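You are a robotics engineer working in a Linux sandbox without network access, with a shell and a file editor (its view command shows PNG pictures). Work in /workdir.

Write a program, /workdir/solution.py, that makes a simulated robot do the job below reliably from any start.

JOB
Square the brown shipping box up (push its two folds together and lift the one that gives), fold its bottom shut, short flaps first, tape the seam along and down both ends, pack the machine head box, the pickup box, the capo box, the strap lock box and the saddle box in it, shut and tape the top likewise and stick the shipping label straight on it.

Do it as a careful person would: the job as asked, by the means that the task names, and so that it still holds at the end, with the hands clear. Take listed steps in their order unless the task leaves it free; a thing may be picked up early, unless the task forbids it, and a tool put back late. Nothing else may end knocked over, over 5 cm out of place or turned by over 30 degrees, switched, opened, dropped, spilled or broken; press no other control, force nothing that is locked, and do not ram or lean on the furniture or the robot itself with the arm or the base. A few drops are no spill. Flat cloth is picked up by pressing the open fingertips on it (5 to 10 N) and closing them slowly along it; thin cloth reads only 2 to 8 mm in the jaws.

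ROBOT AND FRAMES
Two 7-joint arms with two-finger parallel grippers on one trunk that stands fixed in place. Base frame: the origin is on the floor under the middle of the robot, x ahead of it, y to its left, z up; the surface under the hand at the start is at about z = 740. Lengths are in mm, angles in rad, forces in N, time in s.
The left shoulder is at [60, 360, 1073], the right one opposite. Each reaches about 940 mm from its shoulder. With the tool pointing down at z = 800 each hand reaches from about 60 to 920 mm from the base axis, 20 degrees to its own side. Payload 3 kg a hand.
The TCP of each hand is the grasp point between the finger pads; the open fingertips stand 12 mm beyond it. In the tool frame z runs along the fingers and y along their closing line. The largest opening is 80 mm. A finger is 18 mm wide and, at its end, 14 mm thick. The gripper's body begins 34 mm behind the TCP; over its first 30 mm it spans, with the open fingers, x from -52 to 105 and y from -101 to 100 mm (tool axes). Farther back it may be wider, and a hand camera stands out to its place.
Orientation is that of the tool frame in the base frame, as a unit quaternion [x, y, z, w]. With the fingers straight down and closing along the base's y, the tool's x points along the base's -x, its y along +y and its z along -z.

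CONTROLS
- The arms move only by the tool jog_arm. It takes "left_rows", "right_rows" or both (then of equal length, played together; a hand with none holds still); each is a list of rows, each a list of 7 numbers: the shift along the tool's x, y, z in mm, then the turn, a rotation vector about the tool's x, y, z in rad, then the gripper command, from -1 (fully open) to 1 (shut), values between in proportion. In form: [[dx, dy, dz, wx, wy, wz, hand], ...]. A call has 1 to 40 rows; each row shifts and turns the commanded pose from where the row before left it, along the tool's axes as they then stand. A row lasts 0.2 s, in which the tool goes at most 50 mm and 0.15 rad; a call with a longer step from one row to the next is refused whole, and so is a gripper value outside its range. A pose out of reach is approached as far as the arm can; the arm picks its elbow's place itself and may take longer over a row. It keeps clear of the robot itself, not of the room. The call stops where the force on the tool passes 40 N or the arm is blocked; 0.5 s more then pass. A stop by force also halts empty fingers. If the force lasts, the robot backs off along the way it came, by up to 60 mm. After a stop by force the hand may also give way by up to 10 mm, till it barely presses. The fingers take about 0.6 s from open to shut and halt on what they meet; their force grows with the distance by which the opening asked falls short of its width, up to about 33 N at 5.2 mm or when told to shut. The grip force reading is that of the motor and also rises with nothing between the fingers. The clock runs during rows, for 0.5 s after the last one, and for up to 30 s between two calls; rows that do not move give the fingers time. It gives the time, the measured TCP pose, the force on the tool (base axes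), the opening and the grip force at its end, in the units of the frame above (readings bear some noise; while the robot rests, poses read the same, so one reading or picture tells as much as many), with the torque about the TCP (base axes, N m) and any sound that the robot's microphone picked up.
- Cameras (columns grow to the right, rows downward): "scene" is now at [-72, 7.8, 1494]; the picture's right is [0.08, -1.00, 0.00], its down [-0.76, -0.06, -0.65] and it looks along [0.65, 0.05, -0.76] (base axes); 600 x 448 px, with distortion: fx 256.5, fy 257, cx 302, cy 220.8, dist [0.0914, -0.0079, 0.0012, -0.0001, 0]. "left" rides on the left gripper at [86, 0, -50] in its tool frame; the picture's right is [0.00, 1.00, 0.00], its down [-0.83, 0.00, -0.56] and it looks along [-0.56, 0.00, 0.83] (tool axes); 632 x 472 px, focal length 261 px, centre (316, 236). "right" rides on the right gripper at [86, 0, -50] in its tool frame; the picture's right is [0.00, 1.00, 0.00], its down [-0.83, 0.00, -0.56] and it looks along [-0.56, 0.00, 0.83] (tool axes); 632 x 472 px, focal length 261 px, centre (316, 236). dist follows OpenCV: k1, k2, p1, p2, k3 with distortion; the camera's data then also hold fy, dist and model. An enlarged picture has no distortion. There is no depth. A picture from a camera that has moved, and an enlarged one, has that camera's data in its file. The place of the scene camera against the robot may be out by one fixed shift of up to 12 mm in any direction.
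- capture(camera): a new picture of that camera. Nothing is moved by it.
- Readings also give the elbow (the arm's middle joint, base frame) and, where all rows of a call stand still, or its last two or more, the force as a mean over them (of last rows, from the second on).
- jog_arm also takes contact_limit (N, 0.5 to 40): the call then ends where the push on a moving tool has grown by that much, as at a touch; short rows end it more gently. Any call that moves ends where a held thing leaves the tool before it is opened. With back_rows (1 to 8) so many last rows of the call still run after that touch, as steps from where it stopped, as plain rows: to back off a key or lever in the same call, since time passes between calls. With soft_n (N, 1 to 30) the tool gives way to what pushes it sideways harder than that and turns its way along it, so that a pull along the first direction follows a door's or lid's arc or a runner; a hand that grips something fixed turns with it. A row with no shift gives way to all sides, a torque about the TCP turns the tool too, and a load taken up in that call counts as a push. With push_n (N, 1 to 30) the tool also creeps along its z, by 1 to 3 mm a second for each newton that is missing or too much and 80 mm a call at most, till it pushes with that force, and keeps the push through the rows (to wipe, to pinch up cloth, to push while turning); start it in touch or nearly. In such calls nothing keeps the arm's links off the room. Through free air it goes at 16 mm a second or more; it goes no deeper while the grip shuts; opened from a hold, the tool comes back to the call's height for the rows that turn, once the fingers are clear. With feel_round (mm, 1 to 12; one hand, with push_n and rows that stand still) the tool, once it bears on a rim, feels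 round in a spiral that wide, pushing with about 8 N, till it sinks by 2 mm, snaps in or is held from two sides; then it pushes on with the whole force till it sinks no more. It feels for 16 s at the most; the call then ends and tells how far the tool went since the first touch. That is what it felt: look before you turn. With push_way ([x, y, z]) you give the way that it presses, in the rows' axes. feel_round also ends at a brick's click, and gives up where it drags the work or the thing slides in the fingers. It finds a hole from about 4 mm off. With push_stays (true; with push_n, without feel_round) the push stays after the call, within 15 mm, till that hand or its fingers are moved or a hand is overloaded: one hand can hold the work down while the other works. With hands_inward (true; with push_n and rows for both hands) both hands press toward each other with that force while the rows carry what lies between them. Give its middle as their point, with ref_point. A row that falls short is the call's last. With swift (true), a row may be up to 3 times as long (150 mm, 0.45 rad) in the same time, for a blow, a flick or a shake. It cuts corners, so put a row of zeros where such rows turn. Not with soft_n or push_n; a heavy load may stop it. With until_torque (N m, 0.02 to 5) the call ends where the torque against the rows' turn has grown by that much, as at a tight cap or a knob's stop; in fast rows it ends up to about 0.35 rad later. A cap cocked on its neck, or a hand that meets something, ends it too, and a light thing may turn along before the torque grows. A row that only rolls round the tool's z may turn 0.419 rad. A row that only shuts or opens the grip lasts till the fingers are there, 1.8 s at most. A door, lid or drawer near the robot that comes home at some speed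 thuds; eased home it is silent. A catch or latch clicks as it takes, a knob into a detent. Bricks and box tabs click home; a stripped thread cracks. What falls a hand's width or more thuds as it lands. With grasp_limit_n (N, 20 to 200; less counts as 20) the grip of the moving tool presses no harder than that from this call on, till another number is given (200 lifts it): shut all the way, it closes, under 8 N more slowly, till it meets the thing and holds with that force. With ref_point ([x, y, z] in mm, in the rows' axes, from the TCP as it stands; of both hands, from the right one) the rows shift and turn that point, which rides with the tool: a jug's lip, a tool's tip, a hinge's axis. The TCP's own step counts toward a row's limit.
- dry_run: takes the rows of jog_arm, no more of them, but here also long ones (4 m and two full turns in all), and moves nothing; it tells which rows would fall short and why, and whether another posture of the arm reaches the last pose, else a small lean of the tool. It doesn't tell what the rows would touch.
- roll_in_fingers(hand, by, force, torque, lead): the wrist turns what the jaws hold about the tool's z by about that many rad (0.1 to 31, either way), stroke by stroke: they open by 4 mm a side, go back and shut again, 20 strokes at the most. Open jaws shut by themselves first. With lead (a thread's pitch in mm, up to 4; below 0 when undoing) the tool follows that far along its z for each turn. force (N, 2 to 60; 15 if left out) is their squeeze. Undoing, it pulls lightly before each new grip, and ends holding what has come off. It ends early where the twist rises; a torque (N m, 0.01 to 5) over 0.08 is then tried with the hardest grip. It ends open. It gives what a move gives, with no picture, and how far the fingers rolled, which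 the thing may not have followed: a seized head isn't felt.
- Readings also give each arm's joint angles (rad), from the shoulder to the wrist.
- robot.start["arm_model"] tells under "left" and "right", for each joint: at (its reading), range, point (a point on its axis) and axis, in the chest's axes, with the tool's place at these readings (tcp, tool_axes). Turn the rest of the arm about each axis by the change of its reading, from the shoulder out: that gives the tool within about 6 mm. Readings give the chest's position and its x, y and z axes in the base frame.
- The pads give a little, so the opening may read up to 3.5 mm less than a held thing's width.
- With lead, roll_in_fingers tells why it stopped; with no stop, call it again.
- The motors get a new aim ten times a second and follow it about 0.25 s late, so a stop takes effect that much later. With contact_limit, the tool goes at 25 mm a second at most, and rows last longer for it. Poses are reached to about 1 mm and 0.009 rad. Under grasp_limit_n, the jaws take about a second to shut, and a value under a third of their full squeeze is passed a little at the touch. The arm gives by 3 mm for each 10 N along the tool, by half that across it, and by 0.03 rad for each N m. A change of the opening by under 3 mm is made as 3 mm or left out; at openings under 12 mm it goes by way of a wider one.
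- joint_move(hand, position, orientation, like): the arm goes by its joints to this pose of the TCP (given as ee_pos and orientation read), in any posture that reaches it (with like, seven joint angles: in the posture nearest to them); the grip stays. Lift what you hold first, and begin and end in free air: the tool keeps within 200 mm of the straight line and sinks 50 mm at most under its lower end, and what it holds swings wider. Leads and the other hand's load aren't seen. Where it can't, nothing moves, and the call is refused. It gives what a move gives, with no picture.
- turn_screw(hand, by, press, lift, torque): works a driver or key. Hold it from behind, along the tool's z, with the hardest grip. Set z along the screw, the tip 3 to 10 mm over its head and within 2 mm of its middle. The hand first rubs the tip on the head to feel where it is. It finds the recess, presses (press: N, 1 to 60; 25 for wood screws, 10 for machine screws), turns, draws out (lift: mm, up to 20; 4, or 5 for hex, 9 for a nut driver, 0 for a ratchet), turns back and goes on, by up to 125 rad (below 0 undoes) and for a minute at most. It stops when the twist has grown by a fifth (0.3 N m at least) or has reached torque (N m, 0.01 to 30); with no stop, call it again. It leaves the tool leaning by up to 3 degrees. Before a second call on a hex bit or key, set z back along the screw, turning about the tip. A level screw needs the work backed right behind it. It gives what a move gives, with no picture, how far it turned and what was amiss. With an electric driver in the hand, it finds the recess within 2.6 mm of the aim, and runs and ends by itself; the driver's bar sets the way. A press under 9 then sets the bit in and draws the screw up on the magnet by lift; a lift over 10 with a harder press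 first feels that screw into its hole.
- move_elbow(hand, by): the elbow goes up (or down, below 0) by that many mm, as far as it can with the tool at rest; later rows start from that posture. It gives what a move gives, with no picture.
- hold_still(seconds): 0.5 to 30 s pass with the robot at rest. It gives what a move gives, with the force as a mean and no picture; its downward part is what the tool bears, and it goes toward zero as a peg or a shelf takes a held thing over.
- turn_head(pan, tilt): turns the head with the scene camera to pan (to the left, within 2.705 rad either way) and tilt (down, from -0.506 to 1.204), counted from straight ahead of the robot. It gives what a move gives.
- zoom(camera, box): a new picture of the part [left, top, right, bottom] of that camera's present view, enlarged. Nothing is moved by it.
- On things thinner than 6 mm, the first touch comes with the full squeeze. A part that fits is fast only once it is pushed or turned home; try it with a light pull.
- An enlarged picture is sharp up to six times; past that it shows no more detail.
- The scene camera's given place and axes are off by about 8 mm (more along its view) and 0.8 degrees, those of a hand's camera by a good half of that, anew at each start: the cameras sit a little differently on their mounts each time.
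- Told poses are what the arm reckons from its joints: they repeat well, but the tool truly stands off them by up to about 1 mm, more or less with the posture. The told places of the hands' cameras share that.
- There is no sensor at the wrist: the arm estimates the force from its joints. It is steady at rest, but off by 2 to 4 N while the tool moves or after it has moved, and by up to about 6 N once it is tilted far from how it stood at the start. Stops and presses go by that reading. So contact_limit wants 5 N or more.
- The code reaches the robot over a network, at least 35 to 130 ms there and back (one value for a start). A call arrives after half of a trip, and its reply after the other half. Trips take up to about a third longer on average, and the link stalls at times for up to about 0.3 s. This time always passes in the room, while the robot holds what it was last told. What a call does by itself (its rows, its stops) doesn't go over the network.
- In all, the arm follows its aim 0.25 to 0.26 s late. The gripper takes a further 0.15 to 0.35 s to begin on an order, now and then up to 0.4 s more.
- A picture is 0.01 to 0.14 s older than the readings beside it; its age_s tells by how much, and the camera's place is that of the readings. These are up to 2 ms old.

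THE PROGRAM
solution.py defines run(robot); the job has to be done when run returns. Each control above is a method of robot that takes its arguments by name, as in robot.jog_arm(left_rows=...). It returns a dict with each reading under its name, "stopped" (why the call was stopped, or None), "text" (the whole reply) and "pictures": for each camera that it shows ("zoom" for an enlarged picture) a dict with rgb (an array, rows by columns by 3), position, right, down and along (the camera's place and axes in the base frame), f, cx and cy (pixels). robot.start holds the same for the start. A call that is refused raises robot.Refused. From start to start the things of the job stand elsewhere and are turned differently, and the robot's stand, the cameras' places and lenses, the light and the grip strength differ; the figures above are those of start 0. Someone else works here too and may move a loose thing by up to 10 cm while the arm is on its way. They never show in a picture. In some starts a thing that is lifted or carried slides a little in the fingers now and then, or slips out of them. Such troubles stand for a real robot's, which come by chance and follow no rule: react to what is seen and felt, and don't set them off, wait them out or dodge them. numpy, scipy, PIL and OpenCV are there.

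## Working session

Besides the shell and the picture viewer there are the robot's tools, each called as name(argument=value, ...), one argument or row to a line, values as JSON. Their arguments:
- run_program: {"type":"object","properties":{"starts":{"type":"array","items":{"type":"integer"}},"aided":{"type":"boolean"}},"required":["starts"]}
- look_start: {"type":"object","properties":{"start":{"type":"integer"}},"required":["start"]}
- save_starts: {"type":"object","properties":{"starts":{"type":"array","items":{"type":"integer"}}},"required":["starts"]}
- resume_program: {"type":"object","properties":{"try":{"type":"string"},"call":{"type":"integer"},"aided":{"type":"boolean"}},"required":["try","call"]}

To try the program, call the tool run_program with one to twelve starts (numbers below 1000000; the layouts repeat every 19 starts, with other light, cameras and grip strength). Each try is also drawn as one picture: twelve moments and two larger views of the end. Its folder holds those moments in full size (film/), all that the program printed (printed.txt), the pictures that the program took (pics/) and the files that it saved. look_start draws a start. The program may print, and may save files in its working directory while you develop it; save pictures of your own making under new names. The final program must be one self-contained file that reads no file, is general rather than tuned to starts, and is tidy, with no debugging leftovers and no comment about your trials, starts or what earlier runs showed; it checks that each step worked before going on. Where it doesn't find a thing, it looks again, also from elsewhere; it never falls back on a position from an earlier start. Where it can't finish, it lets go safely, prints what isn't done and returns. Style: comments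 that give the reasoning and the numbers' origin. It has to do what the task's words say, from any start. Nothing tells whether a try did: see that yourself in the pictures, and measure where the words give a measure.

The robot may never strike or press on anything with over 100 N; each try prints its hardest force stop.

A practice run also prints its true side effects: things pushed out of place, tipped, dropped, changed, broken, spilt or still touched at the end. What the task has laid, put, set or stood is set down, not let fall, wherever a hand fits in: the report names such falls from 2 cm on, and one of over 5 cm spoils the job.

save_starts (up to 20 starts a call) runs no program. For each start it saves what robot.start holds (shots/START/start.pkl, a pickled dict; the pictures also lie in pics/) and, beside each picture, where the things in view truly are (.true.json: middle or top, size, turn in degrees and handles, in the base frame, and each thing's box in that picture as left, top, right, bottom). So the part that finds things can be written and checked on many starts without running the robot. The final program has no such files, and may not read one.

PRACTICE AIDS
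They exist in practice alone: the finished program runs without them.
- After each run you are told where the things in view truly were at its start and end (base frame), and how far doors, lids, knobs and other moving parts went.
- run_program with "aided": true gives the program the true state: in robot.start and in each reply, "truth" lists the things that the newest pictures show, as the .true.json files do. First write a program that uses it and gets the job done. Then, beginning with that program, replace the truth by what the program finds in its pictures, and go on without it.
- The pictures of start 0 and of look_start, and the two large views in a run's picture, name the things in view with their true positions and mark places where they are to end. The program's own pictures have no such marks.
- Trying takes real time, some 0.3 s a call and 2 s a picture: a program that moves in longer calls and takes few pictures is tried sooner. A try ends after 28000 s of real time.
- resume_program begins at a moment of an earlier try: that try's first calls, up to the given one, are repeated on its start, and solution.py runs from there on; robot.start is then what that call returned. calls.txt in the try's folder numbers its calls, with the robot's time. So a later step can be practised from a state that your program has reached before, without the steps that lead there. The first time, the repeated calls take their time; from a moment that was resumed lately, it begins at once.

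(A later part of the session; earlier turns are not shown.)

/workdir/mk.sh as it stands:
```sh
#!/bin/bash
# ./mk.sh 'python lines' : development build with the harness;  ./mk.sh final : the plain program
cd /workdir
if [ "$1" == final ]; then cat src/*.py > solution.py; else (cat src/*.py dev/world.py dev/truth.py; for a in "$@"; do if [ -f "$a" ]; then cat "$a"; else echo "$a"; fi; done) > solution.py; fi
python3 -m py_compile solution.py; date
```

```bash
cd /workdir; cat src/g_job.py
```

```text
# ---------------------------------------------------------------- the job

# Both arms reach the carton's ends and the gun's whole run only near this place, and with the seam
# about at the heading that best_heading gives. The clamp that turns it over needs a flatter one.
BEST_PLACE = np.array([515.0, 45.0, TABLE])
FLIP_HEADINGS = (-34, -38, -30, -26, -22)
SQUARING_OFFSETS, SQUARING_JAWS = (0, -25, 25), {"left": 40, "right": 10}
AMPLE = 0.15          # a reserve of the arms that leaves room for the carton to be a few mm off
WORK_RADIUS = 250.0   # how far from the carton's middle the hands come down as low as a small box
OPENED = 15.0         # the angle between the walls at which a finger fits under the upper flap
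HOLDS = ((0, 40), (-40, 40), (40, 40), (0, 30), (0, 55))   # where, and at what lean, the carton is held aside


def best_heading(point):
    return -46 - 0.11 * (point[0] - BEST_PLACE[0])


def folding(rim, side):
    return folding_short(rim, side) + folding_long(rim, side)


def pickings(name, hands):
    """The ways to take a small box up, the plainest first."""
    return {(hand, side, pitch, yaw): picking(hand, goods_grip(name, side, pitch), yaw)
            for yaw in (0, 22, -22) for pitch in (0, 15, -15, 30, -30, 45, -45) for hand in hands for side in (1, -1)}


def taping_held(rim, grip, felt, hold):
    """The gun's run together with the left hand's two holds."""
    (before, *run), (over, down) = taping(rim, grip, felt), holding(rim)
    return [{**over, **before}, down, *run[:3], over, *holding_aside(rim, *hold), *run[3:]]


# A thing in a hand: the tool's pose in the thing's frame, and where the thing lay. A small box's
# grip is also told by its side and pitch.
Held = namedtuple("Held", "name hand grip home side pitch", defaults=(1, 0))


class Job:
    """The steps of the job. Each looks again just before it touches, and checks what it has done."""

    def __init__(self, robot):
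        self.rig = Rig(robot)
        self.sight = Sight(self.rig)
        self.room, self.things = self.rig.room, self.rig.room.things
        self.shear = FLAT
        self.work = {}     # where the carton is yet to be shut, for each height of its rim
        self.spare = 0.0   # what the arms have to spare there
        self.held = None   # the thing in a hand

    def where(self, name):
        return self.things[name][0]

    def expect(self, name, pose=None, solids=None):
        """Notes what a step should have made of a thing; the next look starts from that."""
        self.things[name] = (pose or self.where(name), solids or self.things[name][1])

    def carry(self, hand, grip=None, balls=()):
        """Tells the planner what a hand holds: balls in the frame in which the tool's pose is grip."""
        self.rig.planner.arms[hand].load = [(*local(grip, ball[:3]), ball[3]) for ball in balls]

    def hold(self, name, hand, grip, balls, *how):
        self.held = Held(name, hand, grip, self.things.pop(name)[0], *how)
        self.carry(hand, grip, balls)

    def release(self, pose=None):
        """Notes that the hand no longer holds its thing, and where that lies unless it is packed."""
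        self.carry(self.held.hand)
        if pose:
            self.things[self.held.name] = (pose, THINGS[self.held.name][0])
        self.held = None

    def approach(self, name, plan, keys, jaws):
        """Brings the hands before a thing for the best of the plans plan(*key), and looks at it from there.

        If the thing has been moved meanwhile, this starts over. Returns the key and the phases.
        """
        for _ in range(4):
            before = self.where(name)
            key = self.rig.ready({key: within(before, plan(*key)) for key in keys}, jaws, [name])
            if not self.sight.look(name):
                self.sight.seek(name)
            elif np.all(np.less(apart(before, self.where(name)), (15, 6))):
                phases = within(self.where(name), plan(*key))
                if not self.rig.unfit(phases):
                    return key, phases
        raise Failed(f"the {name} does not stay in its place")

    # ---- room to work in

    def reserve(self, name, plans, jaws):
        """What the arms would have to spare in the best of some plans on a thing."""
        plans = {k: within(self.where(name), plan) for k, plan in enumerate(plans)}
        return self.rig.select(plans, jaws, [name], ample=AMPLE)[0]

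    def reserve_at(self, pose, rim, to_beat=-1):
        """The least that the arms would have to spare in shutting the carton there, and in turning it over."""
        def reserves():
            self.expect(CARTON, solids=standing_carton(rim, upper=AJAR))
            yield self.reserve(TAPE_GUN, [fetching_gun(GUN_GRIP)], {"right": 50})
            if rim == BOTTOM_RIM:
                yield self.reserve(CARTON, [flipping(goal - heading(pose[1][:, 0])) for goal in FLIP_HEADINGS],
                                   {"left": 80, "right": 80})
            self.expect(CARTON, solids=standing_carton(rim))
            yield self.reserve(CARTON, [folding(rim, side) for side in (-1, 1)], {"left": 50, "right": 0})
            self.expect(CARTON, solids=standing_carton(rim, upper=SHUT))
            del self.things[TAPE_GUN]
            self.carry("right", GUN_GRIP, GUN_BALLS)
            yield self.reserve(CARTON, [taping_held(rim, GUN_GRIP, np.zeros(3), hold) for hold in HOLDS],
                               {"left": 80, "right": HANDLE_WIDTH})

        least = 9
        with self.room.supposing({CARTON: (pose, standing_carton(rim))}):
            for reserve in reserves():
                least = min(least, reserve)
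                if least <= to_beat:
                    break
        self.carry("right")
        return least

    def work_place(self, rim):
        """A free place for the carton at which the arms can shut it, and what they have to spare there."""
        ranked = []
        for point in grid(BEST_PLACE, 120, 24):
            for turn in (0, -4, 4):
                pose = spot(point, best_heading(point) + turn)
                space = self.room.space(pose, (END, SIDE), [CARTON])
                # The corners sweep 25 when it is turned, and a hand wants 80. One corner may jut over the bench's edge.
                if space > 25 and self.room.inside(point) > 120:
                    ranked.append((np.linalg.norm(point - BEST_PLACE) + 4 * abs(turn) + max(0, 80 - space) / 2, pose))
        best = (None, -1)
        for tried, (_, pose) in enumerate(sorted(ranked, key=lambda r: r[0])[:24]):
            best = max(best, (pose, self.reserve_at(pose, rim, best[1] + 0.05)), key=lambda b: b[1] - 0.06 * (b is not best))
            if best[1] > AMPLE - 0.03 * tried:   # the longer the search, the less will do
                break
        return best

    def squaring_reserve(self):
        return 9 if self.shear > OPENED else self.reserve(CARTON, [squaring(offset) for offset in SQUARING_OFFSETS], SQUARING_JAWS)

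    def gun_places(self):
        """Where the gun lies, then free places close by, those farthest from the work first.

        Within 38 mm and 18 degrees it still counts as being in its place.
        """
        home, middle, places = self.where(TAPE_GUN), spot((-141.5, 50.5, 0)), []
        for way in range(0, 360, 45):
            for turn in (0, -18, 18):
                pose = compose(home, compose(middle, compose(spot(38 * rot(Z, way) @ X, turn), inverse(middle))))
                gaps = [self.room.gaps(place(pose, s.pose[0] + s.edges(20)[0]), 0, [BENCH, TAPE_GUN]).min() for s in GUN]
                if min(gaps) > 8 and self.room.inside(place(pose, GUN[2].pose[0])) > 0:
                    places.append((np.linalg.norm(place(pose, GUN[0].pose[0]) - BEST_PLACE) - abs(turn), pose))
        return [home] + [pose for _, pose in sorted(places, key=lambda p: -p[0])]

    def make_room(self):
        """Chooses where the carton is to be shut, and clears the gun and the small boxes out of the way.

        What lies behind that place can only be reached as long as the carton is flat.
        """
        options = []
        for pose in self.gun_places():
            with self.room.supposing({TAPE_GUN: (pose, GUN), **dict.fromkeys(GOODS)}):
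                least = min(self.squaring_reserve(), self.reserve(TAPE_GUN, [fetching_gun(GUN_GRIP)], {"right": 50}))
                if least > 0 or least > -1 and not options:
                    work, reserves = zip(*(self.work_place(rim) for rim in (BOTTOM_RIM, TOP_RIM)))
                    options.append((min(least, *reserves), pose, work))
                    if max(option[0] for option in options) > 0.1 - 0.1 * len(options) or len(options) == 6:
                        break
        self.spare, gun, work = max(options, key=lambda option: option[0], default=(-1, None, None))
        if self.spare <= -1:
            raise Failed("there is no free place at which the arms can shut the carton")
        self.work = dict(zip((BOTTOM_RIM, TOP_RIM), work))
        if gun is not self.where(TAPE_GUN):
            self.drag_gun(gun)
        self.clear_goods()

    def clear_goods(self):
        for name in GOODS:
            if name in self.things and self.in_the_way(name):
                self.pick(name, ["left"] if self.picking_reserve(name, ["left"]) > 0 else HANDS)
                self.set_down()

    def picking_reserve(self, name, hands=HANDS):
        return self.reserve(name, pickings(name, hands).values(), dict.fromkeys(HANDS, goods_jaws(name)))

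    def in_the_way(self, name):
        """Whether a small box would hinder the work on the carton, or be harder to take from beside that."""
        gap = min(self.things[name][1][0].gaps(local(self.where(name), work[0] + 10 * Z)) for work in self.work.values())
        packed = dict.fromkeys(list(GOODS)[:list(GOODS).index(name)])
        with self.room.supposing({CARTON: (self.work[TOP_RIM], standing_carton(TOP_RIM)), **packed}):
            later = self.picking_reserve(name)
        if gap < np.hypot(END, SIDE) + 30 or later < AMPLE and later < self.picking_reserve(name) - 0.2:
            return True
        with self.room.supposing({other: None for other in GOODS if other != name}):
            enough = min(self.spare - 0.1, AMPLE)
            return self.squaring_reserve() < enough or (gap < WORK_RADIUS and BOTTOM_RIM in self.work
                                                        and self.reserve_at(self.work[BOTTOM_RIM], BOTTOM_RIM) < enough)

    # ---- the carton

    def open_carton(self):
        rig = self.rig
        _, (over, near, down, push, away) = self.approach(
            CARTON, squaring, [(offset,) for offset in SQUARING_OFFSETS], SQUARING_JAWS)
        rig.move(chain([over, near]))
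        rig.move(down, contact_limit=12)
        rig.move(push)
        rig.move(away)
        self.shear, = self.sight.find(CARTON, lying_carton, [(30,), (45,), (15,), (FLAT,)])
        if self.shear <= OPENED:
            raise Failed(f"the carton's walls only opened by {self.shear:.0f} degrees")

    def stand_bottom_up(self):
        rig = self.rig
        keys = [(nearer, pitch, yaw, side) for nearer in (0, 70) for pitch in (20, 30)
                for yaw, side in ((0, 1), (0, -1), (20, 1), (-20, -1))]
        (nearer, *_), (before, grasp, turned, stood, away) = self.approach(
            CARTON, lambda *key: standing_up(self.shear, *key), keys, {"right": 60})
        rig.move(chain([before, grasp]), step=25)
        if not rig.take({"right": BOARD}):
            raise Failed("the flap is not in the fingers")
        rig.move(turned, step=20, turn=0.08)
        rig.move(stood, step=5)
        rig.grip({"right": 30})
        rig.move(away)
        self.expect(CARTON, compose(self.where(CARTON), spot((HALF_LONG + HALF_SHORT * cos(self.shear), -nearer, 0))))
        self.see_shear(BOTTOM_RIM, self.shear)

    def see_shear(self, rim, guess):
        self.expect(CARTON, solids=standing_carton(rim, guess))
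        self.shear, = self.sight.find(CARTON, lambda shear: standing_carton(rim, shear), [(guess,), (guess - 15,), (guess + 15,)])

    def set_square(self, rim, beyond):
        rig, work = self.rig, self.work[rim]
        _, (over, down, racked, stood, away) = self.approach(
            CARTON, lambda *sides: overbending(rim, self.shear, beyond, compose(inverse(self.where(CARTON)), work), sides),
            [(1, 1), (1, -1), (-1, 1), (-1, -1)], {"left": 50, "right": 50})
        rig.move(chain([over, down]), step=25)
        if not rig.take({"left": BOARD, "right": BOARD}):
            raise Failed("the short flaps are not in the fingers")
        rig.move(racked, step=20, turn=0.1)
        rig.move(stood)
        rig.grip({"left": 40, "right": 40})
        rig.move(away)
        self.expect(CARTON, work)
        self.see_shear(rim, 90)
        if abs(self.shear - 90) > 5:
            raise Failed(f"the carton's walls rest at {self.shear:.0f} degrees")

    def fold_flaps(self, rim):
        """Folds the upper end's flaps, the short ones first."""
        rig = self.rig
        _, (over, down, bend, push, hook, across, inward, roll, lift, *rest) = self.approach(
            CARTON, lambda side: folding(rim, side), [(-1,), (1,)], {"left": 50, "right": 0})
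        rig.move(chain([over, down]), step=25)
        if not rig.take({"left": BOARD}):
            raise Failed("the short flap is not in the fingers")
        rig.move(bend, step=8, turn=0.06)
        rig.move(push, step=8)
        rig.grip({"left": 80})
        rig.move(hook, step=10)
        rig.move(across, step=25, jaws={"right": 40})
        rig.move(inward, step=15)
        if not rig.take({"right": BOARD}):
            raise Failed("the long flap is not in the fingers")
        rig.move(roll, step=10, turn=0.06)
        rig.move(lift, step=25)
        self.expect(CARTON, solids=standing_carton(rim, upper=(85, 85, 0, 0)))
        rig.ready({0: rest}, {}, [CARTON], stay=["right"])
        _, down, hook, leave, flat, away = rest
        rig.move(down, step=20)
        rig.move(hook, step=8)
        rig.grip({"right": 12})
        rig.move(leave, step=15)
        rig.move(flat, step=10, last=GENTLY)
        rig.move(away, step=20)
        if self.see_long_flaps(rim, AJAR) < 20:
            raise Failed("a long flap has not stayed bent")

    def see_long_flaps(self, rim, expected):
        """The lesser angle of the upper long flaps."""
        self.expect(CARTON, solids=standing_carton(rim, upper=expected))
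        guesses = [expected[2:], *((angle, angle) for angle in (60, 25, 0))]
        return min(self.sight.find(CARTON, lambda *angles: standing_carton(rim, upper=(*expected[:2], *angles)), guesses))

    def turn_over(self):
        rig = self.rig
        now = heading(self.where(CARTON)[1][:, 0])
        (yaw,), (over, near, align, level, clamp, turned, down, away) = self.approach(
            CARTON, flipping, [(goal - now,) for goal in FLIP_HEADINGS], {"left": 80, "right": 80})
        rig.move(chain([over, near]), step=20)
        rig.move(align, step=4)
        rig.move(level, step=10)
        rig.move(clamp, step=4)
        rig.move(turned, step=20, turn=0.1)
        rig.move(down, step=5)
        rig.move(away, step=10)
        self.expect(CARTON, compose(self.where(CARTON), spot((0, 0, 0), yaw)), standing_carton(TOP_RIM))
        self.shear = 90.0
        self.sight.find(CARTON)
        del self.work[BOTTOM_RIM]

    # ---- the tape

    def drag_gun(self, goal):
        rig = self.rig
        keys = [(along, pitch, side) for along in (-190, -235, -275) for pitch in (0, -20, 20) for side in (1, -1)]
        _, (over, near, down, drag, lift) = self.approach(
            TAPE_GUN, lambda *key: dragging_gun(compose(inverse(self.where(TAPE_GUN)), goal), *key), keys, {"right": 50})
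        rig.move(chain([over, near]))
        rig.move(down, contact_limit=12)
        if not rig.take({"right": HANDLE_WIDTH}):
            raise Failed("the tape gun is not in the fingers")
        rig.move(drag, step=6, turn=0.04)
        rig.grip({"right": 50})
        rig.move(lift)
        self.expect(TAPE_GUN, goal)
        self.sight.find(TAPE_GUN)

    def take_gun(self):
        rig = self.rig
        _, (over, near, down, lift) = self.approach(TAPE_GUN, lambda: fetching_gun(GUN_GRIP), [()], {"right": 50})
        rig.move(chain([over, near]))
        rig.move(down, contact_limit=12)
        if not rig.take({"right": HANDLE_WIDTH}):
            raise Failed("the tape gun is not in the fingers")
        self.hold(TAPE_GUN, "right", GUN_GRIP, GUN_BALLS)
        rig.move(lift, step=20)

    def put_gun_back(self):
        rig = self.rig
        over, near, down, lift = phases = within(self.held.home, fetching_gun(self.held.grip))
        rig.ready({0: phases}, {}, self.things)   # the gun fits between them, as it came from there
        rig.move(near, step=25)
        rig.move(down, step=8)
        rig.grip({"right": 50})
        self.release(self.held.home)
        rig.move(lift)

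    def tape_seam(self, rim):
        rig = self.rig
        self.take_gun()
        felt = np.zeros(3)
        hold, (over, down, *_) = self.approach(
            CARTON, lambda *hold: taping_held(rim, GUN_GRIP, felt, hold), HOLDS, {"left": 80})
        carton, grip = self.where(CARTON), self.sight.held(TAPE_GUN, "right", GUN, GUN_GRIP)
        self.held = self.held._replace(grip=grip)

        def go(phase, step):
            """Tells whether tape came off the roll, as it does when its end sticks."""
            rig.heard = ""
            rig.move(within(carton, taping(rim, grip, felt))[phase], step=step, turn=0.08)
            return "rip" in rig.heard

        def feel(way, force, expected):
            felt[:] += (rig.press("right", carton[1] @ way, force, expected + 10) - expected) * way

        rig.move(chain([over, down]), step=12, last=GENTLY)
        self.expect(CARTON, solids=standing_carton(rim, upper=SHUT))
        go(1, 10)
        feel(-X, 4.5, 6 + WALL_GIVE)
        laid = {"near end": go(2, 5)}
        feel(-Z, 10, 4 + TOP_GIVE)
        go(3, 6)
        rig.move({"left": over["left"]}, step=25)
        plans = {key: within(carton, taping_held(rim, grip, felt, key))[6:] for key in (hold, *HOLDS)}
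        over, down, *_ = plans[rig.ready(plans, {}, [CARTON], stay=["right"])]
        rig.move(down, step=15, last=GENTLY)
        laid["seam"] = go(4, 10)
        laid["far end"] = go(5, 5) | go(6, 5)
        go(7, 4)
        for _ in range(5):   # the blade has to bear on the wall
            if "snap" not in rig.heard:
                rig.move({"right": [shifted(rig.aim["right"], 3 * carton[1][:, 0])] * 2})
        go(8, 8)
        rig.move(over)
        self.put_gun_back()
        if not all(laid.values()):
            raise Failed(f"no tape came off along the {min(laid, key=laid.get)}")
        if self.see_long_flaps(rim, SHUT) < 80:
            raise Failed("the tape does not hold the flaps down")

    # ---- the goods

    def pick(self, name, hands=HANDS):
        """Takes a small box up. Tells whether the hand holds it upright and in line, as it does if it can."""
        rig, (length, width, height, _), plans = self.rig, GOODS[name], pickings(name, hands)
        (hand, side, pitch, yaw), (over, near, down, lift) = self.approach(
            name, lambda *key: plans[key], plans, dict.fromkeys(HANDS, goods_jaws(name)))
        rig.move(chain([over, near]))
        rig.move(down, contact_limit=8)
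        in_line = rig.take({hand: width}, 20)
        if not in_line and not rig.holds(hand, width + 8):   # so much more it reads when askew
            raise Failed(f"the {name} is not in the fingers")
        balls = [(x, 0, height / 2, 32) for x in (25 - length / 2, 0, length / 2 - 25)]
        self.hold(name, hand, goods_grip(name, side, pitch), balls, side, pitch)
        rig.move(lift, step=25)
        return in_line and pitch == yaw == 0

    def set_down(self):
        """Puts the held box at a free place off the work, where the hand can take it upright."""
        name, hand, grip, home, side, _ = self.held
        rig, (length, width, _, _), ranked = self.rig, GOODS[name], []
        handy, laying_down = np.array([520, 380 if hand == "left" else -330, TABLE]), picking(hand, grip)
        for point in grid(handy, 240):
            if self.room.inside(point) > length / 2 + 25 and all(
                    np.linalg.norm(point - work[0]) > WORK_RADIUS + length / 2 for work in self.work.values()):
                for yaw in range(0, 360, 45):
                    # The open fingers need room at its long sides.
                    space = self.room.space(spot(point, yaw), (length / 2, width / 2 + 15))
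                    ranked += [(np.linalg.norm(point - handy) / 8 - min(50, space), spot(point, yaw))] * int(space > 18)
        places = [pose for _, pose in sorted(ranked, key=lambda r: r[0])[:200]]
        plan = laying_down + picking(hand, goods_grip(name, side))[:3]
        with self.room.supposing({"work": (self.work[TOP_RIM], standing_carton(TOP_RIM))}):
            _, key, _ = rig.select({k: within(pose, plan) for k, pose in enumerate(places)}, {hand: goods_jaws(name)})
        pose = home if key is None else places[key]
        _, near, down, lift = phases = within(pose, laying_down)
        rig.ready({0: phases}, {})
        rig.move(near, step=25)
        rig.move(down, step=4, contact_limit=6, may_stop=True)
        rig.grip({hand: width + 24})
        self.release(pose)
        rig.move(lift, step=25)

    def pack(self, name, end, floor):
        rig, width = self.rig, GOODS[name][1]
        if not self.pick(name):   # only an upright hand fits into the carton
            self.set_down()
            if not self.pick(name):
                raise Failed(f"the {name} cannot be taken squarely")
        hand = self.held.hand
        leans = [end * lean for lean in (11, 6, 16)] if end else (0, 8, -8)
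        keys = [(side, lean) for lean in leans for side in (1, -1)]
        _, (over, near, down, *shove, away) = self.approach(
            CARTON, lambda *key: stowing(name, hand, end, floor, *key), keys, {})
        rig.move(chain([over, near]), step=15)
        rig.move(down, step=4, contact_limit=5, may_stop=True)
        if not rig.holds(hand, width):
            raise Failed(f"the {name} has left the fingers")
        rig.grip({hand: width + 10})
        self.release()
        if end:
            rig.move(shove[0], step=15)
            rig.grip({hand: 0})
            rig.move(shove[1], step=6)
            rig.grip({hand: 80})
            rig.move(shove[2], step=6)
            rig.grip({hand: 50})
        rig.move(away, step=25)

    # ---- the label

    def peel_label(self):
        rig = self.rig
        _, (over, under, pinch, peel) = self.approach(SHIPPING_LABEL, peeling, [(1,), (-1,)], {"right": 40})
        rig.move(chain([over, under]), step=20)
        rig.move(pinch, step=4, jaws={"right": 20})
        rig.grip({"right": 12})
        rig.grip({"right": 0})
        rig.move(peel, step=5)
        self.things[FEEDER] = (self.where(SHIPPING_LABEL), LABEL[1:])
        self.hold(SHIPPING_LABEL, "right", ORIGIN, [(0, 0, 60, 55), (0, 0, 95, 50)])

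    def lay_label(self):
        rig = self.rig
        if not self.held:
            self.peel_label()
        (side,), (over, near, laid) = self.approach(CARTON, laying, [(1,), (-1,)], {})
        rig.move(chain([over, near]), step=15)
        rig.move(laid, step=4, turn=0.05)
        self.carry("right")
        plans = {lean: within(self.where(CARTON), pinning(side, lean)) for lean in (50, 45, 55, 40)}
        _, pin, leave, away = plans[rig.ready(plans, {"left": 50}, [CARTON], stay=["right"])]
        rig.move(pin, step=15, last=GENTLY)
        rig.grip({"right": 20})
        self.release()
        rig.move(leave, step=6)
        rig.move(away, step=20)

    def press_label(self):
        rig = self.rig
        _, (_, *dabs, away) = self.approach(CARTON, dabbing, [(1,), (-1,)], {"right": 40})
        for above, down in zip(dabs[::2], dabs[1::2]):
            rig.move(above)
            rig.move(down, step=GENTLY)
            rig.press("right", -Z, 8, 14)
            rig.move(above)
        rig.move(away)
        self.things[SHIPPING_LABEL] = (compose(self.where(CARTON), spot(LABEL_PLACE + 0.5 * Z)), LABEL[:1])
        rig.park()
        if not self.sight.look(SHIPPING_LABEL):
            raise Failed("the label is not to be seen on the carton")
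        askew = apart(self.where(SHIPPING_LABEL), self.where(CARTON))[1]
        if askew > 5:
            print(f"The label sits askew by {askew:.0f} degrees.")

    # ---- the whole

    def steps(self):
        """The job as (what is done, method, arguments)."""
        # The two large boxes go to the carton's ends, on its short flaps; the others are piled up between them.
        packing, pile = [], BOARD
        for name, end in zip(GOODS, (-1, 1, 0, 0, 0)):
            packing.append((f"pack the {name}", self.pack, name, end, 2 * BOARD if end else pile))
            pile += 0 if end else GOODS[name][2]
        return [("find the things", self.sight.survey),
                ("make room", self.make_room),
                ("open the flat carton", self.open_carton),
                ("stand it bottom up", self.stand_bottom_up),
                ("set it square", self.set_square, BOTTOM_RIM, 134),
                ("fold its bottom shut", self.fold_flaps, BOTTOM_RIM),
                ("tape its bottom", self.tape_seam, BOTTOM_RIM),
                ("turn it over", self.turn_over),
                ("set it back in its place", self.set_square, TOP_RIM, 90),
                *packing,
                ("fold its top shut", self.fold_flaps, TOP_RIM),
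                ("tape its top", self.tape_seam, TOP_RIM),
                ("lay the label on it", self.lay_label),
                ("press the label down", self.press_label)]

    def review(self, failed):
        """Someone else works here too: if things have been moved, or a step has failed, the way is cleared again."""
        if self.work and (self.sight.look_round() or failed):
            (self.clear_goods if self.shear > OPENED else self.make_room)()

    def let_go(self):
        """Gets the hands off the work after a step has gone wrong, and puts down what they hold."""
        rig = self.rig
        for hand in ("right", "left"):
            rig.back_off(hand, holding=bool(self.held) and hand == self.held.hand)
        if self.held and self.held.name != SHIPPING_LABEL:
            if rig.opening(self.held.hand) < 10:   # it has slipped out; it is sought when it is next wanted
                self.release(self.held.home)
            else:
                (self.put_gun_back if self.held.name == TAPE_GUN else self.set_down)()
        rig.park()

    def do(self, what, step, *arguments):
        """Tries a step up to three times; tells whether it is done."""
        troubles = (Failed, self.rig.robot.Refused)
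        for tried in range(3):
            try:
                self.review(failed=tried > 0)
                step(*arguments)
                return True
            except troubles as trouble:
                print(f"Could not {what}: {trouble}.")
                with suppress(*troubles):
                    self.let_go()
        return False
```

```bash
cd /workdir; cat src/c_rig.py src/h_run.py; (./mk.sh 'SAVE=False'; python3 dev/smoke.py 6 full > /tmp/smoke.out 2>&1 &) 
```

```text
# ---------------------------------------------------------------- driving the robot

ROW_STEP, ROW_TURN = 45.0, 0.14   # a little under the limits of a row
GENTLY = 3.5                      # the step at which a hand lands; at 12 the arm's swing alone strikes with 40 N
PARKED = {"left": np.array([0.1, -1.1, 0.0, 2.65, 0.0, 1.55, 0.1]),
          "right": np.array([-0.5, -1.1, 0.0, 2.65, 0.0, 1.55, -0.5])}


class Rig:
    """Moves the hands along poses in the base frame and keeps the latest readings."""

    def __init__(self, robot):
        self.robot, self.reply = robot, robot.start
        self.room = Room()
        self.planner = Planner(robot.start, self.room)
        # Rows count from the commanded pose, which under load is not the measured one.
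        self.aim = {hand: self.pose(hand) for hand in HANDS}
        self.jaws = {hand: self.opening(hand) for hand in HANDS}
        self.heard = ""   # the sounds since a step last began to listen

    def pose(self, hand):
        return (np.array(self.reply[hand + "_ee_pos"], float),
                Rotation.from_quat(self.reply[hand + "_orientation"]).as_matrix())

    def force(self, hand):
        return np.array(self.reply[hand + "_contact_force"], float)

    def opening(self, hand):
        return float(self.reply[hand + "_grip_width"])

    def joints(self):
        return {hand: np.array(self.reply[hand + "_joint angles"], float) for hand in HANDS}

    def play(self, rows, **options):
        """Plays rows {hand: rows}, 40 to a call; returns why it stopped, or None."""
        for i in range(0, len(next(iter(rows.values()))), 40):
            self.reply = self.robot.jog_arm(**{hand + "_rows": r[i:i + 40] for hand, r in rows.items()}, **options)
            self.heard += self.reply.get("heard", "")
            if self.reply["stopped"]:
                break
        return self.reply["stopped"]

    def move(self, paths, step=ROW_STEP, turn=ROW_TURN, last=None, jaws=None, may_stop=False, **options):
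        """Takes the hands through waypoints {hand: poses}, opened to jaws {hand: mm}.

        step and turn are the most for one row, which lasts 0.2 s; last is the step on the last leg.
        """
        self.jaws.update(jaws or {})
        dense, _ = densify({hand: [self.aim[hand]] + p for hand, p in paths.items()}, step, turn, last)
        rows = {}
        for hand, poses in dense.items():
            self.planner.guard(hand, self.joints()[hand], poses)
            grip = float(np.clip(1 - self.jaws[hand] / 40, -1, 1))
            rows[hand] = [[*map(float, a[1].T @ (b[0] - a[0])), *map(float, turn_between(a[1], b[1])), grip]
                          for a, b in zip([self.aim[hand]] + poses, poses)]
        stopped = self.play(rows, **options)
        for hand, poses in dense.items():
            off = np.linalg.norm(poses[-1][0] - self.pose(hand)[0])
            askew = np.linalg.norm(turn_between(poses[-1][1], self.pose(hand)[1]))
            if not stopped and (off > 20 or askew > 0.15):   # more than the arm gives under 40 N
                stopped = f"the {hand} hand fell short by {off:.0f} mm and {askew:.2f} rad"
        for hand, poses in dense.items():
            self.aim[hand] = self.pose(hand) if stopped else poses[-1]
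            self.planner.arms[hand].opening = self.opening(hand)
        if stopped and not may_stop:
            raise Failed(stopped)
        return stopped

    def grip(self, jaws, **options):
        """Sets the openings {hand: mm} with the tools at rest, and waits for the fingers."""
        self.move({hand: [self.aim[hand]] * 3 for hand in jaws}, jaws=jaws, may_stop=True, **options)

    def take(self, widths, squeeze=200):
        """Shuts the hands on things {hand: width}; tells whether each holds something that wide."""
        self.grip({hand: 0 for hand in widths}, grasp_limit_n=squeeze)
        return all(self.holds(hand, width) for hand, width in widths.items())

    def holds(self, hand, width):
        # The pads give by up to 3.5 mm; empty jaws read nothing.
        return max(width - 5, 0.6) < self.opening(hand) < width + 4

    def press(self, hand, way, force, most):
        """Edges a hand along a way until it pushes with that force; returns how far it went.

        The force is estimated from the joints and is only steady at rest, with an offset that depends
        on the last move. So it is read between steps, against its value after the first of them.
        """
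        start, gone, idle = self.aim[hand], 1.5, None
        while gone <= most:
            self.move({hand: [shifted(start, gone * way)] * 2})
            idle = self.force(hand) if idle is None else idle
            missing = force - (idle - self.force(hand)) @ way
            if missing < 0.1 * force:
                return gone
            gone += float(np.clip(0.35 * missing, 1.5, 3.0))   # the arm gives by 0.3 mm or more for each N
        raise Failed(f"the {hand} hand met nothing to press on")

    def back_off(self, hand, holding):
        """Gets a hand clear of whatever it is at: an empty one opens and draws back, then it rises."""
        for stroke in range(6):
            if self.planner.clearance(hand, self.joints()[hand][None])[0] > ARM_GAP:
                break
            first = stroke == 0 and not holding
            with suppress(Failed):
                if first:
                    self.grip({hand: min(80, self.opening(hand) + 20)})
                way = -self.aim[hand][1][:, 2] if first else Z
                self.move({hand: [shifted(self.aim[hand], 45 * way)]}, step=15, may_stop=True)

    def leg(self, hand, q, pose=None, splits=2):
        """One joint move to the posture q; a move that the robot refuses is tried in halves."""
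        p, R = pose or self.planner.arms[hand].pose(q)
        try:
            self.reply = self.robot.joint_move(hand=hand, position=p.tolist(), like=q.tolist(),
                                               orientation=Rotation.from_matrix(R).as_quat().tolist())
        except self.robot.Refused:
            return (splits > 0 and self.leg(hand, (self.joints()[hand] + q) / 2, None, splits - 1)
                    and self.leg(hand, q, pose, splits - 1))
        self.aim[hand] = self.pose(hand) if self.reply["stopped"] else (p, R)
        if self.reply["stopped"]:
            raise Failed(self.reply["stopped"])
        return True

    def swing(self, hand, goal, pose=None):
        """Goes by the joints, through free air, into the posture goal, which reaches pose; tells whether it could."""
        for attempt in range(5):
            way = self.planner.way(hand, self.joints(), goal, direct=attempt == 0)
            if way is None:
                break
            chain = [self.joints()[hand]]
            for q in way:   # short legs, so that the robot's own way is the one that was checked
                chain += list(np.linspace(chain[-1], q, 2 + int(np.abs(q - chain[-1])[:6].max() / 1.0))[1:])
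            if all(self.leg(hand, q, pose if q is chain[-1] else None) for q in chain[1:]):
                return True
        return False

    def swing_each(self, goals):
        """Takes the arms to their goals {hand: (posture, pose)}, in that order unless one is in the other's way.

        Returns those that found no way.
        """
        waiting = list(goals)
        while hand := next((hand for hand in waiting if self.swing(hand, *goals[hand])), None):
            waiting.remove(hand)
        return waiting

    def parking(self, hands):
        """The goals that fold idle arms back over their own bases, out of the other's way and the head camera's."""
        return {hand: (PARKED[hand], None) for hand in hands if np.abs(self.joints()[hand] - PARKED[hand]).max() > 0.25}

    def park(self, hands=HANDS):
        if self.swing_each(self.parking(hands)):
            raise Failed("there is no free way for the arms")

    def select(self, plans, jaws, touch=(), stay=(), ample=0.3):
        """Of the plans {key: phases}, the first that has room to spare, else the roomiest: (reserve, key, postures).

        jaws are the openings that the plans begin with. Hands in stay keep their posture; an arm that
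        has no part in a plan is taken as parked.
        """
        best = (-9, None, None)
        for key, phases in plans.items():
            now = {hand: q if hand in stay or hand in chain(phases) else PARKED[hand]
                   for hand, q in self.joints().items()}
            for hand in HANDS:
                self.planner.arms[hand].opening = jaws.get(hand, self.opening(hand))
            start = {**{hand: poses[:1] for hand, poses in phases[0].items()},
                     **{hand: [self.aim[hand]] for hand in stay if hand in chain(phases)}}
            spare, postures = self.planner.choose([start, dict(phases[0]), *phases[1:]], now, touch, stay)
            if spare > best[0]:
                best = (spare, key, postures)
            if spare > ample:
                break
        for hand in HANDS:
            self.planner.arms[hand].opening = self.opening(hand)
        return best

    def unfit(self, phases):
        """The arms that cannot play a plan from the postures they are in; the left one, till it begins afresh."""
        afresh = next((k for k, phase in enumerate(phases) if k and isinstance(phase, Afresh)), None)
        paths = {hand: [self.aim[hand]] + [pose for phase in part for pose in phase.get(hand, [])]
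                 for hand, part in zip(HANDS, (phases[:afresh], phases))}
        return [hand for hand, poses in paths.items() if poses[1:] and self.planner.arms[hand].follow(
            self.joints()[hand][None], densify({hand: poses}, 30, 0.12)[0][hand])[1] < -0.8]

    def ready(self, plans, jaws, touch=(), stay=()):
        """Brings the hands to the start of the best plan, in postures that serve for all of it; returns its key."""
        for attempt in range(5):
            _, key, postures = self.select(plans, jaws, touch, stay)
            if postures is None or attempt == 4:
                raise Failed("no posture of the arms serves for the move")
            first, now = plans[key][0], self.joints()
            hands = [hand for hand in HANDS if hand in first and hand not in stay]
            if (self.planner.mutual(postures["left"][None], now["right"][None])
                    < self.planner.mutual(now["left"][None], postures["right"][None])):
                hands.reverse()   # the arm whose goal is not in the other's way goes first
            goals = {**self.parking(hand for hand in HANDS if hand not in (*stay, *chain(plans[key]))),
                     **{hand: (postures[hand], first[hand][0]) for hand in hands}}
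            amiss = self.swing_each(goals) or self.unfit(plans[key])
            if not amiss:
                break
            for hand in amiss:
                self.planner.arms[hand].shunned = np.vstack([self.planner.arms[hand].shunned, postures[hand]])
        change = {hand: width for hand, width in jaws.items()
                  if hand in hands and abs(width - self.jaws[hand]) > 1}
        if change:
            self.grip(change)
        return key


def run(robot):
    job = Job(robot)
    steps = job.steps()
    while steps and job.do(*steps[0]):
        del steps[0]
    if steps:
        print("Not done:", ", ".join(what for what, *_ in steps) + ".")
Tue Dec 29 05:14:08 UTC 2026
```

```bash
cd /workdir; cat src/f_moves.py
```

```text
# ---------------------------------------------------------------- the hands' paths
# Each function gives a plan in the frame of the thing that is worked on. Its first phase is where
# the hands wait in free air while the thing is looked at once more.

TIP_EDGE = np.array([-FINGER_HALF_WIDTH, 0, TIP])   # the fingertips' edge on the side away from the camera
END, SIDE = HALF_LONG + BOARD, HALF_SHORT + BOARD    # the outer faces of the carton's walls


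def both(pairs):
    return {"left": [pair[0] for pair in pairs], "right": [pair[1] for pair in pairs]}


def squaring(offset):
    """Pushes the flat carton's folds together and lifts the right one; offset is along the folds.

    The left fingers lean outwards so that their fold cannot climb, the right ones inwards so that
    theirs does. The pushes are overlaps: the arms give, and 15 mm in all make the 17 N that open it.
    """
    def pair(shear, left_push, right_push, up=0.0, shift=0.0):
        lean = np.interp(shear, [40, 90], [10, 40])
        # As the left wall rises it meets the corners of the left hand's block, and the carton shifts.
        gap = max(0, BOARD * sin(shear - 6) - 0.5,
                  *((x * sin(shear) - z * cos(shear) + BOARD) / sin(shear) for x, z in ((36.8, 61), (32.9, 98))))
        shift = max(shift, gap)
        fold = (np.array([shift + 2 * HALF_LONG - right_push, offset, BOARD + up]) + 2 * HALF_SHORT * slope(shear)
                + BOARD * max(sin(lean), cos(shear - 90 - lean)) * slope(lean))
        return (tool_at((shift - gap + left_push, offset, 3.4 + up), frame(-slope(96), -X), TIP_EDGE),
                tool_at(fold, frame(-slope(90 + lean), slope(lean)), TIP_EDGE - 7 * Z))

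    start = [(2, -2), (2, 0), (2, 2), (2, 4), (3, 4), (4, 4), (5, 4), (6, 4), (6, 6), (6, 8), (6, 9), (6, 9)]
    rise = [(a, np.interp(a, [6, 20, 45], [9, 3, 1.5])) for a in [*range(8, 20, 2), *range(20, 102, 3)]]
    # While the right finger bears down on it, the carton cannot slide back: it does so as it gets flat.
    back = [pair(a, 0, np.interp(a, [35, 45, 101], [-8, -1, -2]), shift=np.interp(a, [36, 65], [0, 42]))
            for a in range(96, 34, -4)]
    return [both([pair(2, -6, -6, 110)]), both([pair(2, -6, -6, 45)]), both([pair(2, -6, -6)]),
            both([pair(a, push, push) for a, push in start + rise]),
            both(back + [(shifted(back[-1][0], 120 * Z), shifted(back[-1][1], 60 * Z + 20 * X))])]


def standing_up(shear, nearer, pitch, yaw, side):
    """Takes the lying carton by its upper long flap and stands it on its top flaps, where it lay or a little nearer.

    The hand is pitched where its body, 100 to either side, would otherwise meet the bench.
    """
    high = BOARD + 2 * HALF_SHORT * sin(shear)
    start = np.array([HALF_LONG + 2 * HALF_SHORT * cos(shear), -WALL / 2, high])
    end = np.array([HALF_LONG + 2 * HALF_SHORT * cos(shear), HALF_SHORT * sin(shear) - nearer, BOTTOM_RIM + 0.5])
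    # 20 mm deep on the flap, and towards the carton's centre of mass.
    grip = (np.array([-58 * cos(shear), 20 - FLAP, BOARD / 2]), rot(Z, yaw) @ frame(Y, side * X))

    def held(crease, angle):
        return compose((crease, rot(X, -angle)), grip)

    turned = []
    for angle in steps(pitch, 90, 12):
        share = (angle - pitch) / (90 - pitch)
        crease = start + (end - start) * share
        crease[2] = BOTTOM_RIM * sin(angle) + high * cos(angle) + 10   # the lowest edge just clears the bench
        turned.append(held(crease, angle))
    grasp, stood = held(start - 0.6 * pitch * Z, pitch), held(end, 90)
    before = shifted(grasp, -55 * rot(Z, yaw) @ Y)
    return [{"right": poses} for poses in ([before], [grasp], turned, [stood], [shifted(stood, 55 * Z)])]


def overbending(rim, shear, beyond, goal, sides):
    """Holds the standing carton by both short flaps, racks it past square and sets it down square.

    The creases spring back by about half of what they were bent, so only that makes them rest square.
    """
    def pair(pose, angle, up):
        along = rot(Z, angle) @ X
        return [compose(pose, (end * (HALF_LONG * X + BOARD / 2 * np.cross(along, Z))
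                               + (rim - BOARD + FLAP - 22 + up) * Z, frame(-Z, end * side * along)))
                for end, side in zip((-1, 1), sides)]

    racked = [pair(ORIGIN, angle, 6) for angle in steps(shear, beyond, 20)]
    racked += [pair(between(ORIGIN, goal, share), beyond + (90 - beyond) * share, 6) for share in steps(0, 1, 0.25)]
    return [both([pair(ORIGIN, shear, 90)]), both([pair(ORIGIN, shear, 0)]), both(racked),
            both([pair(goal, 90, 0)]), both([pair(goal, 90, 70)])]


def on_flap(crease, out, angle, along, off=BOARD):
    """A point of a flap folded in by angle: along from its crease, and off its inner face."""
    return crease + along * (cos(angle) * Z - sin(angle) * out) + off * (cos(angle) * out + sin(angle) * Z)


def end_grip(rim, angle, side, back=0.0):
    """The right hand on the end of the near long flap, its fingers along the crease."""
    crease = np.array([HALF_LONG - 13, -HALF_SHORT, rim])
    way = on_flap(0, -Y, angle, 1, 0)
    R = frame(-cos(15) * X - sin(15) * way, side * way)
    return on_flap(crease, -Y, angle, 55, BOARD / 2) - back * R[:, 2], R


def folding_short(rim, side):
    """Folds both short flaps, then the near long one over them.

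    The carton is too light to stand against a crease, so one hand always holds it: the left grips its
    flap while the right folds the other, whose body then stands before the long flaps' ends as a stop.
    The left flap is first bent in, as far as the other can pass the hand: between the long flaps it keeps
    the walls from racking under the push.
    """
    left_crease, right_crease = (np.array([end * HALF_LONG, 0, rim - BOARD]) for end in (-1, 1))
    # At this lean the left hand fits between the upright long flaps and leaves the near one room to fold.
    leaning = frame(-sin(24) * Y - cos(24) * Z, -Y)

    def left(x, height):
        return tool_at((x, 4, rim + height), leaning, TIP_EDGE)

    def hook(angle):   # with the inner face of one open finger
        x, _, z = on_flap(left_crease, -X, angle, 72)
        return left(x + 40, z - rim)

    def push(angle, off=BOARD):
        # The fingertips only have friction when about square to the flap. They push high up on it, but at
        # most 32 in from the crease, or the hand's body meets the long flaps.
        R = frame(-slope(np.clip(angle, 6, 20)), side * Z)
        point = on_flap(right_crease, X, angle, min(80, 32 / max(sin(angle), 0.1)), off)
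        return tool_at(point, R, [-side * FINGER_HALF_WIDTH, 0, TIP])

    held = left(-HALF_LONG - BOARD / 2, 52)
    return [{"left": [shifted(held, 98 * Z)], "right": [push(0, 60)]},
            {"left": [held], "right": [push(0, 12)]},
            {"left": [compose((left_crease, rot(Y, angle)), shifted(held, -left_crease)) for angle in steps(0, 33, 6)]},
            {"right": [push(angle) for angle in steps(0, 92, 6)]},
            {"left": [hook(angle) for angle in steps(8, 48, 8)] + [left(-2, 20), left(0, -3)]},
            {"right": [shifted(push(92), 12 * Z), shifted(push(92), 30 * Z + 75 * X), end_grip(rim, 0, side, 55)]},
            {"right": [end_grip(rim, 0, side)]},
            {"right": [end_grip(rim, angle, side) for angle in steps(0, 58, 8)]},
            {"left": [left(0, 140)]}]


def holder(rim, x, y, height, outward=-X, lean=30):
    """The left hand's open fingers on the shut flaps; it leans outward, away from the other hand."""
    R = frame(-sin(lean) * outward - cos(lean) * Z, outward)
    return tool_at((x, y, rim + BOARD + height), R, TIP_EDGE * [-1, 1, 1])


def folding_long(rim, side):
    """Hooks the far long flap while the right hand holds the near one, then presses both flat.

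    The pads bear little twist, so this is done close to the holding hand. Left alone, the flaps
    spring back about half way.
    """
    def at(y, height):
        return holder(rim, 56, y, height, lean=15)

    def hook(angle, off=BOARD, up=0.0):
        _, y, z = on_flap(np.array([0, HALF_SHORT, -BOARD]), Y, angle, 75, off)
        return at(y - 40, z + up)

    return [Afresh(left=[hook(0, 16, 50)]), {"left": [hook(0, 16)]},
            {"left": [hook(angle) for angle in steps(0, 46, 8)] + [at(0, 26)]},
            {"right": [end_grip(rim, 58, side, 55)]},
            {"left": [at(0, 8), at(0, -6)]}, {"left": [at(0, 90)]}]


def holding(rim):
    """Holds both long flaps down near the end where the taping finishes; the camera hangs beyond them.

    The arm gives by 0.4 mm for each N, so the hand bears down with about 22 N.
    """
    return [{"left": [holder(rim, -66, 0, height) for height in heights]} for heights in ([90], [10, -9])]


def holding_aside(rim, x, lean):
    """Once the tape has caught both flaps, the left hand holds the carton from the far side of the gun's way."""
    return [Afresh(left=[holder(rim, x, 100, 60, Y, lean)]), {"left": [holder(rim, x, 66, h, Y, lean) for h in (10, -9)]}]


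# The hand on the gun's handle. The pads alone cannot bear the gun's nose; at this pitch the handle's
# end comes to lie under the hand's block.
GUN_GRIP = (np.array([-188.5, 33.0, -4.0]), rot(Y, -26) @ frame(-Z, X))
GUN_BALLS = ((0, 0, 0, 30), (-105.5, 59, 0, 62), (-46, 25, 0, 38), (-236, 33, 0, 20), (-281, 33, 0, 20))
HANDLE_WIDTH = 22.0


NEAR_RAKE, FAR_RAKE, CUT_RAKE = 28, -66, -39
TAPE_END = 58.0   # the leaflet shows the tape a good half of the way down the end walls
WALL_GIVE, TOP_GIVE = 7.0, 4.0   # how far arm and grip give when the roller presses on a wall and on the top


def taping(rim, grip, felt):
    """Runs the gun up the carton's right end, along the seam and down its left end, and cuts the tape.

    felt shifts the gun's path to where touch has found the carton. The roller goes round the edges with
    a few mm to spare, as it would jam on the boards' steps. rake is the nose's lead over the handle.
    """
    high = rim + BOARD

    def gun(point, rake, part=np.zeros(3)):
        return compose(tool_at(point + felt, rot(Y, rake) @ np.column_stack([-Z, X, -Y]), part), grip)

    def edge(end, angle, out, rake):
        return gun(np.array([end * END, 0, high]) + (ROLLER + out) * slope(angle), rake)

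    def wall(end, down, out, rake):
        return gun(np.array([end * (END + ROLLER + out), 0, high - down]), rake)

    def seam(x, out, rake):
        return gun(np.array([x, 0, high + ROLLER + out]), rake)

    return [{"right": [wall(1, TAPE_END, 40, NEAR_RAKE)]},
            {"right": [wall(1, TAPE_END, 6, NEAR_RAKE)]},
            {"right": [wall(1, 5, -WALL_GIVE - 4, NEAR_RAKE), edge(1, 20, -3, 23), edge(1, 45, 2, 16), edge(1, 70, 4, 10),
                       edge(1, 90, 4, 5), seam(END - 14, 4, -4)]},
            {"right": [seam(END - 60, -TOP_GIVE, -4)]},
            {"right": [seam(0, -TOP_GIVE, -20), seam(15 - END, -TOP_GIVE, -35)]},
            {"right": [seam(4 - END, -TOP_GIVE, -40), edge(-1, 110, 0, -45), edge(-1, 135, 2, -52),
                       edge(-1, 160, 2, -59), wall(-1, 5, 0, FAR_RAKE), wall(-1, 11, -6, FAR_RAKE)]},
            {"right": [wall(-1, TAPE_END, -12, FAR_RAKE)]},
            {"right": [wall(-1, TAPE_END, -7, -50), wall(-1, TAPE_END, -4, CUT_RAKE)]},
            {"right": [wall(-1, TAPE_END, 50, CUT_RAKE)]}]


def fetching_gun(grip):
    return [{"right": [shifted(grip, up * Z)]} for up in (130, 40, 0, 140)]


def dragging_gun(goal, along, pitch, side):
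    """Drags the gun over the mat to goal, by whatever part of its handle the hand can get at."""
    grip = (np.array([along, 33.0, -2.0]), rot(Y, pitch) @ frame(-Z, side * X))
    there = compose(goal, grip)
    return [{"right": [pose]} for pose in (shifted(grip, 130 * Z), shifted(grip, 40 * Z), grip, there, shifted(there, 130 * Z))]


def flipping(yaw):
    """Clamps the carton's long walls between the open fingertips and turns it end over end.

    The fingertips only have friction within 8 degrees of square to the wall. So they first close pitched,
    at a yaw to the carton at which both arms reach, and it slides into line between them. They then clamp
    as near the open end as the hands' cameras allow, so that the wrists clear the bench when it is over.
    """
    low, high = 109.0, BOTTOM_RIM + BOARD
    askew = (SIDE + 56 * abs(sin(yaw))) / cos(yaw) - SIDE   # the open fingertips reach 56 to either side

    def pair(angle, gap, up, pitch=7):
        roll, pitch = rot(Y, angle), pitch * cos(angle) * abs(cos(angle))
        centre = (END * sin(angle) + max(low * cos(angle), (low - high) * cos(angle)) + up) * Z
        return [compose(spot((0, 0, 0), yaw),
                        tool_at(centre + out * (SIDE + gap + FINGER_HALF_WIDTH * abs(sin(pitch))),
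                                roll @ frame(-cos(pitch) * out - sin(pitch) * Z, -Z), TIP * Z)) for out in (Y, -Y)]

    return [both([pair(0, askew + 22, 70, 25)]), both([pair(0, askew + 10, 20, 25)]),
            both([pair(0, -1.5, 20, 25), pair(0, 5, 20, 25)]), both([pair(0, 5, 0)]), both([pair(0, -5, 0)]),
            both([pair(angle, -5, 14) for angle in steps(0, 180, 8)]), both([pair(180, -5, -1)]),
            both([pair(180, 10, -1), pair(180, 22, 50)])]


def goods_grip(name, side, pitch=0.0):
    """The hand across a small box's width, towards the end that will face the carton's wall.

    In the carton the hand has to keep 28 off the seam. So it takes a large box 45 from that end, and a small
    one 16 off its middle, which then lies on the pile whichever way round the hand is. The TCP is level with
    the box's top: only so shallow a grip keeps the wrist above the carton's flaps.
    """
    length, _, height, _ = GOODS[name]
    return (np.array([-side * (length / 2 - 45 if length > 90 else 16), 0, height - abs(pitch) / 8]),
            rot(Y, pitch) @ frame(-Z, side * X))


def goods_jaws(name):
    return min(80, GOODS[name][1] + 30)


def picking(hand, grip, yaw=0.0):
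    """Comes down on a small box, or sets it down. At a yaw, the box only swings partly into line."""
    p, R = grip[0], rot(Z, yaw) @ grip[1]
    return [{hand: [(p + by, R)]} for by in (70 * Z - 40 * R[:, 2], 30 * Z, 0 * Z, 60 * Z)]


def stowing(name, hand, end, floor, side, lean):
    """Lowers a small box into the carton: onto the pile in the middle, or towards one end (end = +-1).

    The hand only fits in with its body along the seam, and then has 11 mm of play that way, and more as
    it leans. So it leans to set a box down off the middle, leans the other way to get the shut fingers
    behind it, and shoves it to the end by opening them.
    """
    _, width, height, _ = GOODS[name]

    def at(lean, z, x=None):
        x = np.sign(lean) * (11 if end else -6) + 0.75 * lean if x is None else x
        return np.array([x, -28 * side, z]), frame(-slope(90 + lean), side * Y)

    down = floor + height * cos(lean) + width / 2 * abs(sin(lean))
    above = TOP_RIM + FLAP + height + 20
    phases = [[at(lean, z)] for z in (above, down + 12, down)]
    if end:
        over, low, back = floor + height + TIP + 12, floor + height + 3, lean - end * 22
        phases += [[at(lean, over), at(0, over), at(back, over)],
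                   [at(back, low + 2), at(0, low, -end * 11)], [at(0, low, end * 5)]]
    return [{hand: poses} for poses in phases + [[at(0 if end else lean, above)]]]


def fingertips(point, pitch, way=X, side=1):
    """The hand pointing along way, pitched down, with its fingers one over the other."""
    return tool_at(point, frame(cos(pitch) * way - sin(pitch) * Z, side * np.cross(Z, way)), TIP * Z)


def peeling(side):
    """Pinches the label's free end and peels it up and forward off the feeder.

    At 60 degrees the hand's body clears the bench. The jaws shut where the end comes to be
    as it bends up about the feeder's edge.
    """
    edge = (STRIP - LABEL_HALF[0]) * X
    under, pinch = fingertips(edge - 14 * X, 60, side=side), fingertips(edge + 6 * slope(30) + 12 * slope(120), 60, side=side)
    off = [fingertips(edge + peeled * X + (peeled + 14) * slope(180 - angle), 60, side=side)
           for peeled, angle in ((5, 55), (30, 55), (60, 60), (90, 60))]
    return [{"right": poses} for poses in ([shifted(under, 70 * Z - 40 * X)], [shifted(under, -40 * X), under],
                                           [pinch], off + [shifted(off[-1], 60 * Z)])]


# As on the leaflet, the label lies lengthwise on the near flap; here it keeps 13 from the edge.
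LABEL_PLACE = np.array([0, -30, TOP_RIM + BOARD])


def laying(side):
    """Sets the hanging label's far edge on the carton and lowers it strip by strip, drawing back to the right."""
    def held(angles, pitch, up=0.0):
        bend = LABEL_PLACE - LABEL_HALF[0] * X + (0.4 + up) * Z + sum(STRIP * slope(a) for a in angles)
        return fingertips(bend + 13 * slope(pitch), pitch, -X, side)

    hanging = (56, 59, 60)
    laid = [held(hanging, 50), held((52, 42, 30), 55), held((45, 25, 0), 60), held((30, 0, 0), 62), held((14, 0, 0), 65)]
    return [{"right": [held(hanging, 50, 70)]}, {"right": [held(hanging, 50, 8)]}, {"right": laid}]


def pinning(side, lean):
    """The label's glue holds on to the lower finger, so the left hand pins its far strip while the right one leaves."""
    def pin(height):
        return holder(TOP_RIM, -46, LABEL_PLACE[1], height, lean=lean)

    laid = laying(side)[-1]["right"][-1]
    return [{"left": [shifted(pin(50), -25 * X)]}, {"left": [pin(10), pin(-5)]},
            {"right": [shifted(laid, by) for by in (8 * X - 3 * Z, 35 * X + 3 * Z, 60 * X + 70 * Z)]}, {"left": [pin(70)]}]


def dabbing(side):
    """Brings the open fingertips above each strip of the label, and then just short of it."""
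    def at(strip, up):
        return tool_at(LABEL_PLACE + strip * STRIP * X + up * Z, frame(-Z, side * X), TIP * Z)

    dabs = [at(strip, up) for strip in (-1.5, -0.5, 0.5, 1.5) for up in (12, 4)]
    return [{"right": [pose]} for pose in (at(-1.5, 70), *dabs, at(1.5, 70))]
```

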